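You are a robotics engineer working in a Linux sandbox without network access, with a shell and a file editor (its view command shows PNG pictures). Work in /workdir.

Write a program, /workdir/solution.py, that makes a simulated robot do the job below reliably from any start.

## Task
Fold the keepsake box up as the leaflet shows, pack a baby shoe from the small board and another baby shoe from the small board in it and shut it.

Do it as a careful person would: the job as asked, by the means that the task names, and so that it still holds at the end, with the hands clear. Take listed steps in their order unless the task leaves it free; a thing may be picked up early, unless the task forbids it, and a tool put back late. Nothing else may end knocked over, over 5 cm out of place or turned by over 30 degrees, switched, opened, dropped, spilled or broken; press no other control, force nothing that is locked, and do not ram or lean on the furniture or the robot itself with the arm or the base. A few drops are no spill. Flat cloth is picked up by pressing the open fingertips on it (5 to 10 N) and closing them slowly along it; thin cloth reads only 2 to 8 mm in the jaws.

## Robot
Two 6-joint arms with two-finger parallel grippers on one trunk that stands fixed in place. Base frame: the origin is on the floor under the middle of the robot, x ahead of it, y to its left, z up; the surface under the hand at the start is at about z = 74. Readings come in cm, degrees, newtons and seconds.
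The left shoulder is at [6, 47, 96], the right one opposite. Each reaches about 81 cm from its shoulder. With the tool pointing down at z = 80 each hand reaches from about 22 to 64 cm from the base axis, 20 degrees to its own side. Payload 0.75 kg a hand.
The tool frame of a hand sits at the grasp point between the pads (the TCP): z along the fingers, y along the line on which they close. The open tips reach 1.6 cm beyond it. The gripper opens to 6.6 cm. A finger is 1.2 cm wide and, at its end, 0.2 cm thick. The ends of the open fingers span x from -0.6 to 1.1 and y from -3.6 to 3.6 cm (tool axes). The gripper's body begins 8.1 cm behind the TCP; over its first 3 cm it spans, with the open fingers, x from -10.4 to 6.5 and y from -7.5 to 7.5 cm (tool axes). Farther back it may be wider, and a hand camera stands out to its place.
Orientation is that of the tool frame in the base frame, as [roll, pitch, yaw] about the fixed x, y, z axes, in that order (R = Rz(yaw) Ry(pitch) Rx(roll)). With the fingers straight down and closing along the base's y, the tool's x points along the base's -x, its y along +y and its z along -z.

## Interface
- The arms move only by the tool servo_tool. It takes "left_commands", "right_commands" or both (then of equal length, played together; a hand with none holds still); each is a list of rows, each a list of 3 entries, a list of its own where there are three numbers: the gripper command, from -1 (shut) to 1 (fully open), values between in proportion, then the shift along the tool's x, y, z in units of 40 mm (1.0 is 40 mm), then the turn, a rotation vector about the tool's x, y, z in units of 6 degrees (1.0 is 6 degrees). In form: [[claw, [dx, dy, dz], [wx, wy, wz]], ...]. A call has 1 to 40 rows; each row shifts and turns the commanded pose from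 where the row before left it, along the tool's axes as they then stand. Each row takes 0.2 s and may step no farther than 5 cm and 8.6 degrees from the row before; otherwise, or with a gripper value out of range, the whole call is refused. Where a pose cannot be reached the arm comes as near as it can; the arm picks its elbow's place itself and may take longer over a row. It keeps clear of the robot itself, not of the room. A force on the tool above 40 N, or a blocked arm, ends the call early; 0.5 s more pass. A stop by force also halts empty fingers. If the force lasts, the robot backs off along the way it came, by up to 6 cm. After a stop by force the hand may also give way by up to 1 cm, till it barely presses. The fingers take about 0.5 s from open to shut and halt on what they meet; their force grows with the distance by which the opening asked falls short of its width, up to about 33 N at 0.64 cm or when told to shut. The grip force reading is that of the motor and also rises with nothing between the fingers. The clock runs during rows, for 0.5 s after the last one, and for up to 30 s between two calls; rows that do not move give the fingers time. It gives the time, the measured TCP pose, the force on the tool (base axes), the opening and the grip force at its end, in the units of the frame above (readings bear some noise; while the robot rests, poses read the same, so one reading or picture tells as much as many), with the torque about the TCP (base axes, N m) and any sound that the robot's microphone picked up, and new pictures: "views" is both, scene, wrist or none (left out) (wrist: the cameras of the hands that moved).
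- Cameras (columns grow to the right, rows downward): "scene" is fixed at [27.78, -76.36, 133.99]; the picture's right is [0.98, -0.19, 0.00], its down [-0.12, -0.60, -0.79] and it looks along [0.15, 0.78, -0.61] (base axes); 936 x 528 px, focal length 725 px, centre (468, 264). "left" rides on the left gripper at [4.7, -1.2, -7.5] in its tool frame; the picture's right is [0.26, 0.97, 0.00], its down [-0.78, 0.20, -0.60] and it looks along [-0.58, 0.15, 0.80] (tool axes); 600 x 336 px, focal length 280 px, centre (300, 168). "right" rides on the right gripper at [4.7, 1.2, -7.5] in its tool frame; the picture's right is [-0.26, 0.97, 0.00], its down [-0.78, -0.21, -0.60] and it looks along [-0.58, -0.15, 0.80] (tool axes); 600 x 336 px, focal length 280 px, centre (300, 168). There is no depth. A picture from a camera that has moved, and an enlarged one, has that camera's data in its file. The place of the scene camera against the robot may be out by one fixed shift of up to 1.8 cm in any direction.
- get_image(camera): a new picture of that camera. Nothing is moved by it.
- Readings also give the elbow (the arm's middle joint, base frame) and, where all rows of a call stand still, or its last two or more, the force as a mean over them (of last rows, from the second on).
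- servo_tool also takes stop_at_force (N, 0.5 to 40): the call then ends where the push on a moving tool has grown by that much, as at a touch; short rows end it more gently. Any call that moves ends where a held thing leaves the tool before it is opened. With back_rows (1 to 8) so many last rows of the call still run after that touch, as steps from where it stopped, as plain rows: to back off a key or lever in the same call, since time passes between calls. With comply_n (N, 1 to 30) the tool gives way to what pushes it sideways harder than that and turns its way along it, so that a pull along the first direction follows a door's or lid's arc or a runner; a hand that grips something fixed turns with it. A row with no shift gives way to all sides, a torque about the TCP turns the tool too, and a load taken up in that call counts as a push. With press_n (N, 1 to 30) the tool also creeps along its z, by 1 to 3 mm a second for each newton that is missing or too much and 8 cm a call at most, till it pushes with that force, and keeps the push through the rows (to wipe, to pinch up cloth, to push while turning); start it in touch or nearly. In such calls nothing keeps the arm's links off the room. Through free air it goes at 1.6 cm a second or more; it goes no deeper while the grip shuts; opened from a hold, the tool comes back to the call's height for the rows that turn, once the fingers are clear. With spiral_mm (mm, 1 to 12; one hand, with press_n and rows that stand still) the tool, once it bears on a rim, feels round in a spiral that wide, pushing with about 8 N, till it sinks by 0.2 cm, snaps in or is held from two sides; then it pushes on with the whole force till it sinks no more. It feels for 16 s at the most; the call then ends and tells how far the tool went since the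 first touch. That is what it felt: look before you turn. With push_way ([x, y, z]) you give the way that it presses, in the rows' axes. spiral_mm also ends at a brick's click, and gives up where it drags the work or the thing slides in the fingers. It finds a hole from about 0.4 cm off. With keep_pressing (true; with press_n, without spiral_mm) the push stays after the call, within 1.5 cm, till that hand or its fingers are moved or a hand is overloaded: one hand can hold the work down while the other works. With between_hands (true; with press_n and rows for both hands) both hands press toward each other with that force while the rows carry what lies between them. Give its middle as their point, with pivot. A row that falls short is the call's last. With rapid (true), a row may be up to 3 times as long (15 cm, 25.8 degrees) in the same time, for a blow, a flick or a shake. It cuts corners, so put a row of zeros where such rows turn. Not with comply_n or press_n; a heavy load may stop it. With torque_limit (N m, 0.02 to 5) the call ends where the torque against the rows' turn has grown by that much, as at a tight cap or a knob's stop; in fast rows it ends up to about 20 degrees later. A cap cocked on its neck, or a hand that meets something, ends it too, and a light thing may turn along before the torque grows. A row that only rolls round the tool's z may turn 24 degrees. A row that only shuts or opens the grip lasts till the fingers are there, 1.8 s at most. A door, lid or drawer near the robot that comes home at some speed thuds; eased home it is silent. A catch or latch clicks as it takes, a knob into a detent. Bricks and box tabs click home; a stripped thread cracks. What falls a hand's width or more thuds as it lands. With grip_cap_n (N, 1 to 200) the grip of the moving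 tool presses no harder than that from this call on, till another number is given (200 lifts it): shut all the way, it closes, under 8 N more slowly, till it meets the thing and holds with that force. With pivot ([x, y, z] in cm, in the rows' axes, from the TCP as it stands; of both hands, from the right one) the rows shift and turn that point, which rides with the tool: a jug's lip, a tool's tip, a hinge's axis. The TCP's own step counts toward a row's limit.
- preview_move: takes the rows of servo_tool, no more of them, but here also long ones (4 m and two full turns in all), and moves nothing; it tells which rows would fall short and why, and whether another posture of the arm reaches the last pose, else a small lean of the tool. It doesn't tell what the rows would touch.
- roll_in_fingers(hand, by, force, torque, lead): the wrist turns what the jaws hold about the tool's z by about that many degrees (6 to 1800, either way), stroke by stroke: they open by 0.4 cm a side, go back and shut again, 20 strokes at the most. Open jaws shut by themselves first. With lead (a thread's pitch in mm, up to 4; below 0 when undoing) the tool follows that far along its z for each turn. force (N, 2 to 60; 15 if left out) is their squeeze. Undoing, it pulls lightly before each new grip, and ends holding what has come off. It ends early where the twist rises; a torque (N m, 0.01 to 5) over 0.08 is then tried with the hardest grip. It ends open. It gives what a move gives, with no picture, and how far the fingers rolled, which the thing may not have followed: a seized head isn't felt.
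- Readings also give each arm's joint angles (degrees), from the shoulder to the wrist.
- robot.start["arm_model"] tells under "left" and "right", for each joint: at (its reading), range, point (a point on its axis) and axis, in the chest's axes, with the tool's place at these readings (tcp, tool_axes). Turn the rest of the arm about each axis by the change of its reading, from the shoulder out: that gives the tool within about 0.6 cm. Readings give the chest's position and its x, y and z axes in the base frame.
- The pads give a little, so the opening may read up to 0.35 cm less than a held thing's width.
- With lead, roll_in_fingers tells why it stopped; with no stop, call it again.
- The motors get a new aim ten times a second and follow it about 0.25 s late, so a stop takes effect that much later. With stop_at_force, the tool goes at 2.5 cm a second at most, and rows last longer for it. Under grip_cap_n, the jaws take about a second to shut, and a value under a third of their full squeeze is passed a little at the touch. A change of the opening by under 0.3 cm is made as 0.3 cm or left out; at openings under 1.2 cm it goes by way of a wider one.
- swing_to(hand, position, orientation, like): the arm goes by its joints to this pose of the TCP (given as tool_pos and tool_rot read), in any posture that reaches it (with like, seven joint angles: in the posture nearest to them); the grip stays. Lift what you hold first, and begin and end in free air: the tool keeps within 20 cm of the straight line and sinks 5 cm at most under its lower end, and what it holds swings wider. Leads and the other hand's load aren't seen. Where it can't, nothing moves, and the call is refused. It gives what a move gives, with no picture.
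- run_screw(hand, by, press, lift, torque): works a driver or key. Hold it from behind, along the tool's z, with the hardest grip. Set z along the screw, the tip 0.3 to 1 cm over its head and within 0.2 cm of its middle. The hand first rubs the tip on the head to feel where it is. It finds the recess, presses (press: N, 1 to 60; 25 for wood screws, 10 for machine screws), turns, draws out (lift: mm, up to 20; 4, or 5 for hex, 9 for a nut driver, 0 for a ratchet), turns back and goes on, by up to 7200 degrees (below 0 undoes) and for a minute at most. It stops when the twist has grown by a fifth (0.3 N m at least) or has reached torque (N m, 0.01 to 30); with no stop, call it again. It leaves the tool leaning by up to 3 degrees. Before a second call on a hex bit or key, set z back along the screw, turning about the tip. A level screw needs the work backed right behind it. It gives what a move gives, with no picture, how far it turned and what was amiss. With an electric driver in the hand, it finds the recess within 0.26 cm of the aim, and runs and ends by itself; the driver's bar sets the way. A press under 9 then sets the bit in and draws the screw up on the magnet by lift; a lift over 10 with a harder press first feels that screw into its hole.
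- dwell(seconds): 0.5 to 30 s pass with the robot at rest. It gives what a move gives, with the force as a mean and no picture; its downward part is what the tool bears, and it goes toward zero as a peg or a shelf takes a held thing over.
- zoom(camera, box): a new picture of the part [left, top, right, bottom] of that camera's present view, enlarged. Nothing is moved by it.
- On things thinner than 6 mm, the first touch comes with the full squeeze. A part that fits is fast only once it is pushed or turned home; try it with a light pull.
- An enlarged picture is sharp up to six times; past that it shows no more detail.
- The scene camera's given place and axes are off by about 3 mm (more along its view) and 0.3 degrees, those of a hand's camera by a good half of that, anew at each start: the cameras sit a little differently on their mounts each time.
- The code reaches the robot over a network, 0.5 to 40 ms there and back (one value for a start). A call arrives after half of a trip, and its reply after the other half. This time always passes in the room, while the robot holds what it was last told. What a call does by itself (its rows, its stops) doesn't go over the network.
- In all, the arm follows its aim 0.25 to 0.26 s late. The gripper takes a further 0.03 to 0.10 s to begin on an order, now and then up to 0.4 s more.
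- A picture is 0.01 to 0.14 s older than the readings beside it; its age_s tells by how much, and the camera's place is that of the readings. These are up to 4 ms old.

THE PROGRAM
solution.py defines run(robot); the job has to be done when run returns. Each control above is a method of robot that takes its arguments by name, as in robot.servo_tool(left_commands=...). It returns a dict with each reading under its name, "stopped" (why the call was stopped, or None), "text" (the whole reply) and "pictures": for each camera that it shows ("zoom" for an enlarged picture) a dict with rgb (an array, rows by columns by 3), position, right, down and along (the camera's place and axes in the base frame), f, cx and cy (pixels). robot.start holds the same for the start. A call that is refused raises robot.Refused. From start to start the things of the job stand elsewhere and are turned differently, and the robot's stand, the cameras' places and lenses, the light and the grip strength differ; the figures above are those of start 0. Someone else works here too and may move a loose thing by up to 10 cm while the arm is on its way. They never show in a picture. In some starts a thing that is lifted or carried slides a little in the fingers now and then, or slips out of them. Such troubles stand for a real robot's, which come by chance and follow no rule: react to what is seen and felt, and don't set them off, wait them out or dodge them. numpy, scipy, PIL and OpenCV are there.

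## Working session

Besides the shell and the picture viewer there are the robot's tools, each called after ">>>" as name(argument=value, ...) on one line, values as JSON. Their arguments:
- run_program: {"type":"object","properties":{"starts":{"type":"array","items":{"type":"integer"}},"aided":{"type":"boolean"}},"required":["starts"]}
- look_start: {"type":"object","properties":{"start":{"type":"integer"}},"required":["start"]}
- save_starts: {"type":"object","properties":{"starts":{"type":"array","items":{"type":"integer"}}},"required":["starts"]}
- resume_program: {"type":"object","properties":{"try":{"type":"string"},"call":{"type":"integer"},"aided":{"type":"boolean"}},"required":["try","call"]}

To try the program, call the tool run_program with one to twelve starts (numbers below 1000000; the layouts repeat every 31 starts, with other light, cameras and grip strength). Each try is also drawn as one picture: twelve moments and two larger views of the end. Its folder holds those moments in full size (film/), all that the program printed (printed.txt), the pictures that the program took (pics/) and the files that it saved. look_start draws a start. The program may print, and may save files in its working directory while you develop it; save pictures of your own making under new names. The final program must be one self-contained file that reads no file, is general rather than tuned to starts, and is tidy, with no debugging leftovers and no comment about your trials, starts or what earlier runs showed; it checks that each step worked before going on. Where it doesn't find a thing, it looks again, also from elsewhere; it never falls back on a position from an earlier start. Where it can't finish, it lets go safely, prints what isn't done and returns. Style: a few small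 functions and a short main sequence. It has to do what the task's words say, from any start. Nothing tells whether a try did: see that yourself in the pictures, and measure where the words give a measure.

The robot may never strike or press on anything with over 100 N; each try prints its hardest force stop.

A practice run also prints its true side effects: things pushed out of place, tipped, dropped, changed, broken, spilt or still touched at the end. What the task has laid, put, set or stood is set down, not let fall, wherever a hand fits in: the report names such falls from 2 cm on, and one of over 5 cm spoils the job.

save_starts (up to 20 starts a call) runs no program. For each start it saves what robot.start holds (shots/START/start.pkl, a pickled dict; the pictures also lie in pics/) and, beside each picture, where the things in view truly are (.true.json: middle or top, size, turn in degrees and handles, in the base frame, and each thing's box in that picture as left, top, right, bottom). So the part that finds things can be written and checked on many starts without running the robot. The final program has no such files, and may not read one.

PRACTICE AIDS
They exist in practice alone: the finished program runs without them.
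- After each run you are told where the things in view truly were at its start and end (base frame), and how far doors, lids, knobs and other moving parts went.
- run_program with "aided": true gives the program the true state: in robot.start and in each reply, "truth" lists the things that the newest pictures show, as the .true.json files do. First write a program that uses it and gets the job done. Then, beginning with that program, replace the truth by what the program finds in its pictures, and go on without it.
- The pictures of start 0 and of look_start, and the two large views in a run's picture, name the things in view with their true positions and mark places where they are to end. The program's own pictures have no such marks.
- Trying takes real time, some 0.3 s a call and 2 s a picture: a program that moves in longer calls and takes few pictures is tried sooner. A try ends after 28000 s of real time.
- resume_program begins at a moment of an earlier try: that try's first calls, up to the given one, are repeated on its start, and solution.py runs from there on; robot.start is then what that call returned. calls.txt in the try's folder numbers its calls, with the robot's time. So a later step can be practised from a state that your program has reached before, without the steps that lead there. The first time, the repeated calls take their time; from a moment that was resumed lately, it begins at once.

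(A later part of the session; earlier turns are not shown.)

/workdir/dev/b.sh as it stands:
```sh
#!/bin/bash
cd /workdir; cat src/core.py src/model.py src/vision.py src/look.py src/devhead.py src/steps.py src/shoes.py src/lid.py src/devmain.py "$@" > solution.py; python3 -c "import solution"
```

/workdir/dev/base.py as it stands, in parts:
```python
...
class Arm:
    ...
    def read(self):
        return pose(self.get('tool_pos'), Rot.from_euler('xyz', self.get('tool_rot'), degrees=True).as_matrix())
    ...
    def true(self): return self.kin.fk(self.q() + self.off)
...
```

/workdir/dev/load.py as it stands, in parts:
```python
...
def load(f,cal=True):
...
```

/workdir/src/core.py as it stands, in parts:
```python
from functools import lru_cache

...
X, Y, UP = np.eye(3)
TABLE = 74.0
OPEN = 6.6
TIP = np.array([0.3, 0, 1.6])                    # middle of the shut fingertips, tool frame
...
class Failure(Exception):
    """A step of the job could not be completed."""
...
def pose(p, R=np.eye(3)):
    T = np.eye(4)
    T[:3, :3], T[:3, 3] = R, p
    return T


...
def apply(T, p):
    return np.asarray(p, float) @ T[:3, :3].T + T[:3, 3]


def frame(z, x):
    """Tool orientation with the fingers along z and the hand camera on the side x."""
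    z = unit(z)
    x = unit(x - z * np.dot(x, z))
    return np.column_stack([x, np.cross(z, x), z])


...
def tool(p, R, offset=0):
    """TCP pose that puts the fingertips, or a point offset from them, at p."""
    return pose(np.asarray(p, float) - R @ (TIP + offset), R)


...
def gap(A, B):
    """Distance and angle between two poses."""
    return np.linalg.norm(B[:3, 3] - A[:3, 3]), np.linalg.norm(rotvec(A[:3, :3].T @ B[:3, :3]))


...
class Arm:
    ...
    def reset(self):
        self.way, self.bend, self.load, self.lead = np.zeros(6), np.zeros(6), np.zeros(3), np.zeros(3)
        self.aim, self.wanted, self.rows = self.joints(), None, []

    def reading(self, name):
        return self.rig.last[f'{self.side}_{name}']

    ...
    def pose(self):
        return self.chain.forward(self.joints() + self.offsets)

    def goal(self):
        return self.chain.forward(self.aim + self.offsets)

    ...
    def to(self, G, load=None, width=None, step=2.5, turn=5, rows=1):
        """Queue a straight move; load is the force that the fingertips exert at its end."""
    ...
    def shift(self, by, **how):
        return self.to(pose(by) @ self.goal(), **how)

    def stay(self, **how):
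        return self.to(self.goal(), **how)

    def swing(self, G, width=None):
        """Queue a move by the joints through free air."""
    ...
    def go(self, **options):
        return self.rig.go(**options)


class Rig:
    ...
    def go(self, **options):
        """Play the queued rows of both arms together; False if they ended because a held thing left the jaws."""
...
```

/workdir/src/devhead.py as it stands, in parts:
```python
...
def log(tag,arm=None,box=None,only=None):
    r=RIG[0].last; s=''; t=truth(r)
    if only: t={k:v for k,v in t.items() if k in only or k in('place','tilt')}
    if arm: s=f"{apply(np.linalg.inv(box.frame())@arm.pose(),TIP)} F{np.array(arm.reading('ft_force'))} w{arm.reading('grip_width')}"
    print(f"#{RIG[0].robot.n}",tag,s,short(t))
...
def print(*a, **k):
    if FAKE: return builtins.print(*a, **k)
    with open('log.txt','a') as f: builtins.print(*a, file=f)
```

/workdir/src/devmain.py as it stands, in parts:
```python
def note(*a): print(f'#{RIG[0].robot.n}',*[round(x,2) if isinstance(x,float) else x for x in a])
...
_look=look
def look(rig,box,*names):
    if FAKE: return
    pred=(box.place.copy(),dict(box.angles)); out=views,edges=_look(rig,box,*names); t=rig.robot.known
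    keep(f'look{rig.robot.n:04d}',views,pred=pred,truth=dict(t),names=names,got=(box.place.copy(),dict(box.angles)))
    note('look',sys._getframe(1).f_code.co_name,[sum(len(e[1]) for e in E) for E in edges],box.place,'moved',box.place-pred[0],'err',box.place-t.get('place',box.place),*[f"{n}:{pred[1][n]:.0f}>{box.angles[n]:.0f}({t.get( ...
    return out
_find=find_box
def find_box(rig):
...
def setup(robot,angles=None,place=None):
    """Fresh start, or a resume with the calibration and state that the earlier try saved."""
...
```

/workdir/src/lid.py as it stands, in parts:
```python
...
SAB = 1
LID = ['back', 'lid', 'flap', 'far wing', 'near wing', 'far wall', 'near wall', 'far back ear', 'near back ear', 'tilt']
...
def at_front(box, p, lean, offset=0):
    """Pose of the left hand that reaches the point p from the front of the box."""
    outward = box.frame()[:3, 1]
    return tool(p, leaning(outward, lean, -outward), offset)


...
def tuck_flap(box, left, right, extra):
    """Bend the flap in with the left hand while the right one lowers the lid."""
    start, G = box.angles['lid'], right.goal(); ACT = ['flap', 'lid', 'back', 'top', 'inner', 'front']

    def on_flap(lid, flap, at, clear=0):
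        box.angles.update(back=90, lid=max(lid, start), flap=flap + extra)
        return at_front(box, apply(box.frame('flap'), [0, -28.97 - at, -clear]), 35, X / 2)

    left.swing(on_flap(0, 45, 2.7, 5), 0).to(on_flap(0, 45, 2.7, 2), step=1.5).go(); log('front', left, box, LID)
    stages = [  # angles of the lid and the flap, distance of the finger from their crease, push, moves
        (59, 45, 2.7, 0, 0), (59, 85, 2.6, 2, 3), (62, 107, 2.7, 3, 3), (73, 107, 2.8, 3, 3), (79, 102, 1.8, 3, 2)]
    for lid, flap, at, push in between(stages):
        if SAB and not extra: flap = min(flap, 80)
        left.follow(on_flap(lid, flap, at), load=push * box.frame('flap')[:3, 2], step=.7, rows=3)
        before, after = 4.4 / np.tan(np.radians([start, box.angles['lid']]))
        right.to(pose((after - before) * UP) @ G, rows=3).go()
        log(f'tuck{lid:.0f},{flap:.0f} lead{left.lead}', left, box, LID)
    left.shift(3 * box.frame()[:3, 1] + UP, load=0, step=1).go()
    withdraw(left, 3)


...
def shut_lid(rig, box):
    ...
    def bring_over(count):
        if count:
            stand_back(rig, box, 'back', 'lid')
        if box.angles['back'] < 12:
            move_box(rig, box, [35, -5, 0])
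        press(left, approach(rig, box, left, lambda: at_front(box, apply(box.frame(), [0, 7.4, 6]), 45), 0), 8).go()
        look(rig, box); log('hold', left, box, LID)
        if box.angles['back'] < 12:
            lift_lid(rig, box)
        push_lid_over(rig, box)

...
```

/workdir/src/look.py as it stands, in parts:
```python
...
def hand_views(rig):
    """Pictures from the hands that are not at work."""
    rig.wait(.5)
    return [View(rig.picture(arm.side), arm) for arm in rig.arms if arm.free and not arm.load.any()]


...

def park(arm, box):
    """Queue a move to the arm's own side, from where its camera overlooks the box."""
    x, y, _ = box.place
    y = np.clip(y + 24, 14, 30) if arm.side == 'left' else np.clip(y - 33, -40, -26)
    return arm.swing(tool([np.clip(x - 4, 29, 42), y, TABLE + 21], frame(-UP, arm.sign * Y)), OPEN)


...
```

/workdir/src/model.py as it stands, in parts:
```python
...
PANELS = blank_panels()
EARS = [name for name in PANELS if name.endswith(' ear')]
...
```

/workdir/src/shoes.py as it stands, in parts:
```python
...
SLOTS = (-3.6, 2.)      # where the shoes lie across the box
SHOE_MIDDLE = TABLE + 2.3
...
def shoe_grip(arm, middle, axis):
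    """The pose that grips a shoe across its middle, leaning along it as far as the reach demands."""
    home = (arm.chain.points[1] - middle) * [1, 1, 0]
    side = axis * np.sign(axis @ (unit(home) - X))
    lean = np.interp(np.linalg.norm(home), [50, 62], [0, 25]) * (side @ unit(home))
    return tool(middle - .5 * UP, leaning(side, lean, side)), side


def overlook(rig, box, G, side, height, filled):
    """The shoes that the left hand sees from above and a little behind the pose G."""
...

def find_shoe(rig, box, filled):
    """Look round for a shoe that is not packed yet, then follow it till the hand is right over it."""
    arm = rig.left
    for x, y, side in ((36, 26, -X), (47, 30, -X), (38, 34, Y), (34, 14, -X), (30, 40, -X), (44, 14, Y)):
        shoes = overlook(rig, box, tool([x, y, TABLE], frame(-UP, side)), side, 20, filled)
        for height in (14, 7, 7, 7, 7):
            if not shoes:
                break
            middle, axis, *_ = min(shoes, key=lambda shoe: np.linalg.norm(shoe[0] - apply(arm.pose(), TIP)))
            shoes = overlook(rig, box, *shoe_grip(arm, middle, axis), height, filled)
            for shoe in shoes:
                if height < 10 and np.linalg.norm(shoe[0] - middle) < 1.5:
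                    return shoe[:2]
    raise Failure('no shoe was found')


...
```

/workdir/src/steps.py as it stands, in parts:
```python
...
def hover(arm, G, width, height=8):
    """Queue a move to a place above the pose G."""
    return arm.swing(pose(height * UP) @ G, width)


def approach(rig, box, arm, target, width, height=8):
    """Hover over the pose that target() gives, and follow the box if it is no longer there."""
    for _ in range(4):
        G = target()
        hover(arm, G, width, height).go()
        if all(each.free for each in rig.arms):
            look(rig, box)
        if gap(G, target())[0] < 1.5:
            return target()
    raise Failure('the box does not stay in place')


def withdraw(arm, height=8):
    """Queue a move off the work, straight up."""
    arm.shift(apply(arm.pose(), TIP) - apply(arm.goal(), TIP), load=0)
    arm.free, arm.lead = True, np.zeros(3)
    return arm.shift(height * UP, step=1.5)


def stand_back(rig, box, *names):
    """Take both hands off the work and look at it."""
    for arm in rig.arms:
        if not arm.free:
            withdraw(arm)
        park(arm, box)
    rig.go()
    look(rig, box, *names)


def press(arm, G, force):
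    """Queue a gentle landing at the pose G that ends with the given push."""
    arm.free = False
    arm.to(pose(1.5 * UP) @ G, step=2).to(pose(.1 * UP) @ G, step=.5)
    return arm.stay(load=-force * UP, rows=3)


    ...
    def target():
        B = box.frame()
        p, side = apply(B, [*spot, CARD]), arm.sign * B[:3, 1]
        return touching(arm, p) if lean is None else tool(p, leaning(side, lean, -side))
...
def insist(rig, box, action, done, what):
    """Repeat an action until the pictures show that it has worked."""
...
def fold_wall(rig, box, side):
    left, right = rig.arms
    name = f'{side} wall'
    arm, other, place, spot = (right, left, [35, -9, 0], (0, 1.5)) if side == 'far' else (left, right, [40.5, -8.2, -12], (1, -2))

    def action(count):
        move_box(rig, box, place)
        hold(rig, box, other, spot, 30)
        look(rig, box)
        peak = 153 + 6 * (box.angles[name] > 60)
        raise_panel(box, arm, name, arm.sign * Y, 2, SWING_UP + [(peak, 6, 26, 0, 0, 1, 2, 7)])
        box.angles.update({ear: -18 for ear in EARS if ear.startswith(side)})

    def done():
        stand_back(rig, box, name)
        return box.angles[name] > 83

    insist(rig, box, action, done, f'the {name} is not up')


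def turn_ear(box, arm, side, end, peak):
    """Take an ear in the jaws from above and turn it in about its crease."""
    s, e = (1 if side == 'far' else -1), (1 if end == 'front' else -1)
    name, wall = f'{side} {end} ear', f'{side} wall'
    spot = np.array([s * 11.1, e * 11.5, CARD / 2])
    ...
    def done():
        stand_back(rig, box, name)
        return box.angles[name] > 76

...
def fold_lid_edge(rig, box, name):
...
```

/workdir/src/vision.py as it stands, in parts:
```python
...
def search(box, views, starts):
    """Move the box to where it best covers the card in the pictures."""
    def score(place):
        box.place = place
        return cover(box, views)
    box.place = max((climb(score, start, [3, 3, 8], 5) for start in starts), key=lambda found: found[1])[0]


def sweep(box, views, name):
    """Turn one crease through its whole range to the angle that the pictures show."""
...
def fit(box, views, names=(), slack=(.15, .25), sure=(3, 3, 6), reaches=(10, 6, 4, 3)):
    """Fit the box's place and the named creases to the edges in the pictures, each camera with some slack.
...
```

View /workdir/tmp/a.png

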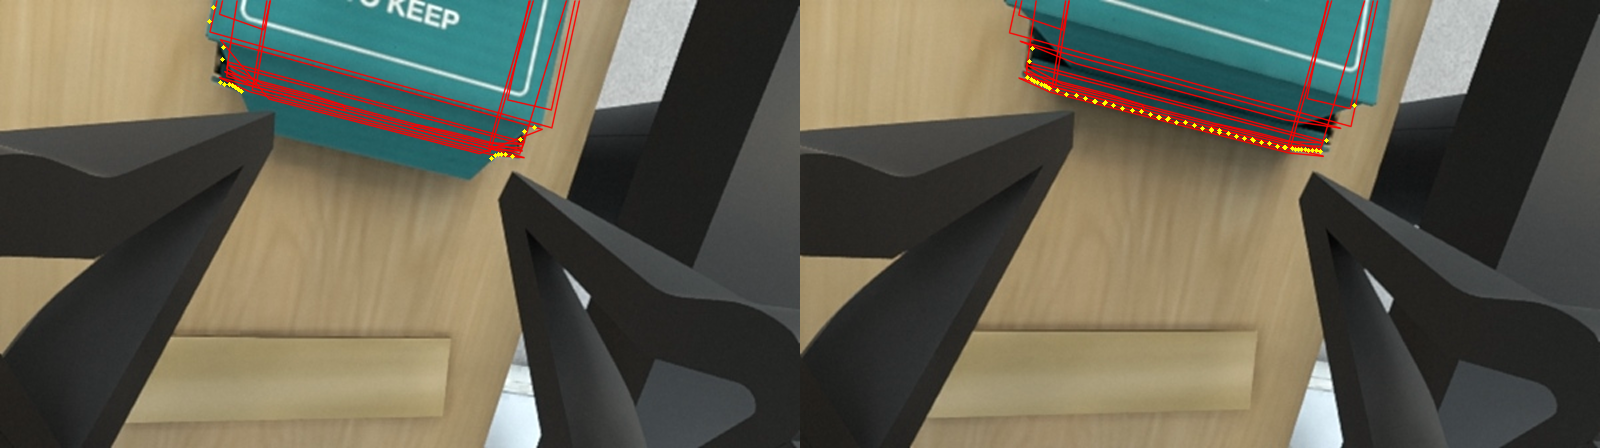

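```bash
cd /workdir; python3 - <<'E'
p='src/lid.py'; s=open(p).read()
s=s.replace("SAB = 1\n","").replace("        if SAB and not extra: flap = min(flap, 80)\n","")
s=s.replace("""        press(left, approach(rig, box, left, lambda: at_front(box, apply(box.frame(), [0, 7.4, 6]), 45), 0), 8).go()
        look(rig, box); log('hold', left, box, LID)
""","""        press(left, approach(rig, box, left, lambda: at_front(box, apply(box.frame(), [0, 7.4, 6]), 45), 0), 8).go()
        confirm(rig, box); log('hold', left, box, LID)
""")
open(p,'w').write(s)

p='src/look.py'; s=open(p).read()
a=s.index("def park")
s=s[:a]+'''def park(arm, box, aside=0):
    """Queue a move to the arm's own side, from where its camera overlooks the box."""
    x, y, _ = box.place
    y = np.clip(y + 24, 14, 30) if arm.side == 'left' else np.clip(y - 33, -40, -26)
    return arm.swing(tool([np.clip(x - 4, 29, 42), y, TABLE + 21] + aside * np.ones(3), frame(-UP, arm.sign * Y)), OPEN)


def look(rig, box, *names):
    """Measure where the box stands and how far its creases are folded; the named ones have just been worked on."""
    views = hand_views(rig)
    search(box, views, [box.place])
    for _ in range(2):
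        for name in names:
            sweep(box, views, name)
        search(box, views, [box.place])
        raised = [name for name, angle in box.angles.items() if name not in box.locked
                  and (angle < 30 < box.angles[PANELS[name][0]] if name in EARS else angle > 3)]
        edges = fit(box, views, raised)
        if not names:
            break
    EDGES[:] = views, edges
    if sum(len(points) for found in edges for _, points, _, _ in found) < 60:
        raise Failure('the box is not to be seen')


def confirm(rig, box):
    """Look at the box, which should be where it was last seen."""
    before = box.frame()
    look(rig, box)
    distance, angle = gap(before, box.frame())
    if distance > 2 or angle > 8:
        raise Failure('the box has been moved')
'''
open(p,'w').write(s)

p='src/devhead.py'; s=open(p).read()
s=s.replace("pred=(box.place.copy(),dict(box.angles)); out=views,edges=_look(rig,box,*names); t=rig.robot.known","pred=(box.place.copy(),dict(box.angles)); err=None\n    try: _look(rig,box,*names)\n    except Failure as e: err=e\n    views,edges=EDGES; t=rig.robot.known")
s=s.replace("    return out\n","    if err: raise err\n").replace("RIG=[]","RIG=[]; EDGES=[]")
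s=s.replace("sys._getframe(1).f_code.co_name","sys._getframe(1+(sys._getframe(1).f_code.co_name=='confirm')).f_code.co_name")
open(p,'w').write(s)

p='src/steps.py'; s=open(p).read()
a=s.index("def approach"); b=s.index("def withdraw")
s=s[:a]+'''def approach(rig, box, arm, target, width, height=8):
    """Hover over the pose that target() gives, and give that pose as it is after a last look."""
    hover(arm, target(), width, height).go()
    if all(each.free for each in rig.arms):
        confirm(rig, box)
    return target()


'''+s[b:]
a=s.index("def stand_back"); b=s.index("def press(")
s=s[:a]+'''def stand_back(rig, box, *names):
    """Take both hands off the work and look at it, if need be from several places."""
    for aside in (0, 5 * UP + 4 * X, 5 * UP - 4 * X):
        for arm in rig.arms:
            if not arm.free:
                withdraw(arm)
            park(arm, box, aside)
        rig.go()
        with suppress(Failure):
            return look(rig, box, *names)
        search(box, hand_views(rig), [box.place + [x, y, 0] for x in (-10, 0, 10) for y in (-10, 0, 10)])
    raise Failure('the box was not found again')


'''+s[b:]
import re
s=re.sub(r"(        hold\(rig, box, [^\n]*\)\n)        look\(rig, box\)\n",r"\1        confirm(rig, box)\n",s)
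s=s.replace("""    insist(rig, box, action, done, f'the {name} is not up')


def fold_tray""","""    insist(rig, box, action, done, f'the {name} is not up')
    if name != 'flap':
        box.angles[name] = min(box.angles[name], 97)
        box.locked.add(name)


def fold_tray""")
s=s.replace("""            for arm in rig.arms:
                arm.reset()
        if done():""","""            for arm in rig.arms:
                arm.reset()
        if done():""")
open(p,'w').write(s)
p='src/core.py'; s=open(p).read()
s=s.replace("from functools import lru_cache","from contextlib import suppress\nfrom functools import lru_cache")
open(p,'w').write(s)
E
grep -n "confirm" src/*.py | wc -l; ls shots | tr '\n' ' '; python3 - <<'E'
import json,glob
for n in range(31):
    try: T=json.load(open(glob.glob(f'/workdir/shots/{n}/pics/*scene.true.json')[0]))
    except Exception as e: print(n,e); continue
    T=T if isinstance(T,list) else T.get('things',T)
    print(n,[(t['name'][-4:],*[round(v) for v in t['centre'][:2]],round(t.get('yaw',0))) for t in T if t['name'] in('baby shoe','keepsake box','small board')])
E
```

```text
8
0 1 10 11 12 13 14 15 16 17 18 19 2 20 21 22 23 24 25 26 27 28 29 3 30 4 5 6 7 8 9 0 [(' box', 41, -2, -171), ('shoe', 44, 28, -68), ('shoe', 31, 24, -73), ('oard', 38, 26, -71)]
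1 [(' box', 44, -7, 173), ('shoe', 45, 27, 78), ('shoe', 58, 23, 73), ('oard', 51, 25, 75)]
2 [(' box', 46, -10, -147), ('shoe', 41, 37, 158), ('shoe', 36, 24, 163), ('oard', 39, 31, 160)]
3 [(' box', 33, 6, -179), ('shoe', 51, 30, 80), ('shoe', 37, 32, 85), ('oard', 44, 31, 82)]
4 [(' box', 45, -2, 179), ('shoe', 50, 30, 64), ('shoe', 37, 36, 69), ('oard', 43, 33, 66)]
5 [(' box', 42, -11, 170), ('shoe', 47, 26, -108), ('shoe', 34, 31, -113), ('oard', 40, 29, -111)]
6 [(' box', 38, -6, -164), ('shoe', 36, 31, -120), ('shoe', 49, 24, -115), ('oard', 42, 27, -118)]
7 [(' box', 48, -1, -175), ('shoe', 54, 28, 98), ('shoe', 41, 26, 103), ('oard', 48, 27, 100)]
8 [(' box', 45, -4, 173), ('shoe', 31, 26, -106), ('shoe', 45, 23, -101), ('oard', 38, 25, -104)]
9 [(' box', 48, -1, -177), ('shoe', 60, 29, -77), ('shoe', 46, 27, -82), ('oard', 53, 28, -80)]
10 [(' box', 37, -4, 159), ('shoe', 37, 35, -108), ('shoe', 51, 32, -103), ('oard', 44, 34, -106)]
11 [(' box', 48, -9, 170), ('shoe', 52, 24, -88), ('shoe', 38, 25, -93), ('oard', 46, 25, -91)]
12 [(' box', 42, -8, -166), ('shoe', 33, 33, -111), ('shoe', 46, 28, -106), ('oard', 39, 30, -109)]
13 [(' box', 42, -12, 144), ('shoe', 32, 22, -82), ('shoe', 46, 25, -77), ('oard', 39, 24, -80)]
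14 [(' box', 38, -8, 166), ('shoe', 47, 23, -83), ('shoe', 33, 22, -88), ('oard', 40, 23, -86)]
15 [(' box', 43, -6, -166), ('shoe', 32, 24, -84), ('shoe', 46, 26, -79), ('oard', 39, 25, -82)]
16 [(' box', 36, -5, -172), ('shoe', 46, 26, 92), ('shoe', 32, 25, 97), ('oard', 39, 25, 94)]
17 [(' box', 42, -4, -158), ('shoe', 50, 27, -77), ('shoe', 36, 24, -82), ('oard', 43, 26, -80)]
18 [(' box', 40, -1, -176), ('shoe', 39, 30, 74), ('shoe', 52, 25, 69), ('oard', 45, 28, 71)]
19 [(' box', 48, -2, -174), ('shoe', 54, 33, -80), ('shoe', 40, 31, -85), ('oard', 47, 32, -83)]
20 [(' box', 41, -2, 161), ('shoe', 32, 32, -104), ('shoe', 46, 29, -99), ('oard', 39, 31, -102)]
21 [(' box', 46, -3, -158), ('shoe', 54, 28, -75), ('shoe', 40, 25, -80), ('oard', 47, 27, -78)]
22 [(' box', 45, 0, 171), ('shoe', 44, 26, 77), ('shoe', 57, 22, 72), ('oard', 50, 24, 74)]
23 [(' box', 41, -10, -162), ('shoe', 36, 25, 121), ('shoe', 48, 32, 116), ('oard', 42, 28, 118)]
24 [(' box', 33, 1, 171), ('shoe', 38, 33, 80), ('shoe', 52, 30, 75), ('oard', 45, 31, 77)]
25 [(' box', 40, 0, -167), ('shoe', 36, 27, -110), ('shoe', 49, 23, -105), ('oard', 42, 25, -108)]
26 [(' box', 39, 3, 156), ('shoe', 49, 29, -80), ('shoe', 35, 28, -85), ('oard', 42, 29, -83)]
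27 [(' box', 49, -3, 177), ('shoe', 37, 27, 95), ('shoe', 51, 27, 90), ('oard', 44, 27, 92)]
28 [(' box', 36, -11, -168), ('shoe', 51, 28, 100), ('shoe', 37, 25, 105), ('oard', 44, 26, 102)]
29 [(' box', 44, -2, 158), ('shoe', 41, 31, -82), ('shoe', 55, 33, -77), ('oard', 48, 32, -80)]
30 [(' box', 34, -1, 143), ('shoe', 33, 28, -93), ('shoe', 47, 28, -88), ('oard', 40, 28, -91)]
```

```bash
cd /workdir; python3 - <<'E'
p='src/shoes.py'; s=open(p).read()
a=s.index("def find_shoe")
s=s[:a]+'''def find_shoe(rig, box, filled, shoes):
    """Look round for a shoe that is not packed yet, unless some are in sight, and follow it till the hand is over it."""
    arm = rig.left
    for x, y, side in ((36, 26, -X), (47, 30, -X), (38, 34, Y), (34, 14, -X), (30, 40, -X), (44, 14, Y), (36, 26, -X)):
        shoes = shoes or overlook(rig, box, tool([x, y, TABLE], frame(-UP, side)), side, 20, filled)
        for height in (14, 7, 7, 7, 7):
            if not shoes:
                break
            middle, axis, *_ = min(shoes, key=lambda shoe: np.linalg.norm(shoe[0] - apply(arm.pose(), TIP)))
            shoes = overlook(rig, box, *shoe_grip(arm, middle, axis), height, filled)
            for shoe in shoes:
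                if height < 10 and np.linalg.norm(shoe[0] - middle) < 1.5:
                    return shoe[:2]
    raise Failure('no shoe was found')


def put_shoe(rig, box, middle, axis, slot):
    """Take a shoe across its middle and set it down in a slot of the box."""
    arm = rig.left
    G, side = shoe_grip(arm, middle, axis)
    in_hand = np.linalg.inv(pose(middle, np.column_stack([-side, np.cross(side, UP), UP]))) @ G

    def held():
        return 2.5 < arm.reading('grip_width') < 5.8

    def carried(G, **how):
        if not arm.to(G, **how).go() or not held():
            raise Failure('the shoe is not in the jaws')
        log('carried', arm, box, ['x']); note(apply(arm.pose(), TIP) - apply(G, TIP), rig.robot.shoes)

    def target(height):
        return box.frame() @ pose([0, slot, SHOE_MIDDLE - TABLE + height]) @ in_hand

    arm.to(pose(3.5 * UP) @ G).go()
    arm.to(G, step=1).go(); log('around', arm, box, ['x']); note(apply(arm.pose(), TIP) - apply(G, TIP))
    arm.to(G, width=0, rows=8).go(grip_cap_n=14); log('grip', arm, box, ['x']); note(apply(arm.pose(), TIP) - apply(G, TIP), arm.reading('grasp_force'))
    try:
        carried(pose(7.5 * UP) @ G, step=1.5)
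        carried(target(7.4))
        look(rig, box)
        carried(target(7.1))
        carried(target(1.1), step=1.2)
        carried(target(-.2), step=.4)
    except Failure:
        arm.reset()
        if held():
            arm.shift((G[2, 3] + 8 - arm.goal()[2, 3]) * UP).to(pose(8 * UP) @ G).to(G, step=1).go()
        raise
    finally:
        arm.stay(width=max(arm.reading('grip_width'), 3) + 1.3, rows=2).stay(rows=3).go(grip_cap_n=200); log('open', arm, box, ['x'])
        withdraw(arm, 7).go()


def pack_shoe(rig, box, slot, filled):
    stray = []

    def action(count):
        put_shoe(rig, box, *find_shoe(rig, box, filled, stray), slot)

    def done():
        stand_back(rig, box)
        B = box.frame()
        stray[:] = overlook(rig, box, tool(apply(B, [0, slot, 2]), frame(-UP, -B[:3, 0])), -B[:3, 0], 14, filled)
        return any(np.all(np.abs(apply(np.linalg.inv(B), shoe[0])[:2] - [0, slot]) < [2, 1.4])
                   and abs(shoe[1] @ B[:3, 0]) > .9 for shoe in stray)

    insist(rig, box, action, done, 'a shoe is not packed')
'''
open(p,'w').write(s)
E
cat > src/main.py <<'E'


# ---------------------------------------------------------------- the job

def let_go(rig):
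    """Open the jaws and lift both hands clear of the work."""
    for arm in rig.arms:
        with suppress(Failure, rig.robot.Refused):
            arm.reset()
            arm.stay(width=max(arm.width, 3), rows=3).go()
            withdraw(arm, max(0, TABLE + 21 - arm.pose()[2, 3])).go()


def run(robot):
    rig, box = setup(robot)
    try:
        stand_back(rig, box)
        fold_tray(rig, box)
        for name in ('far wing', 'near wing', 'flap'):
            fold_lid_edge(rig, box, name)
        note('STAGE edges')
        for count, slot in enumerate(SLOTS):
            pack_shoe(rig, box, slot, SLOTS[:count])
        note('STAGE shoes')
        shut_lid(rig, box)
        note('STAGE shut')
    except Failure as trouble:
        let_go(rig)
        note('Not done:', trouble)
E
dev/b.sh src/main.py
```

```text
(no output)
```

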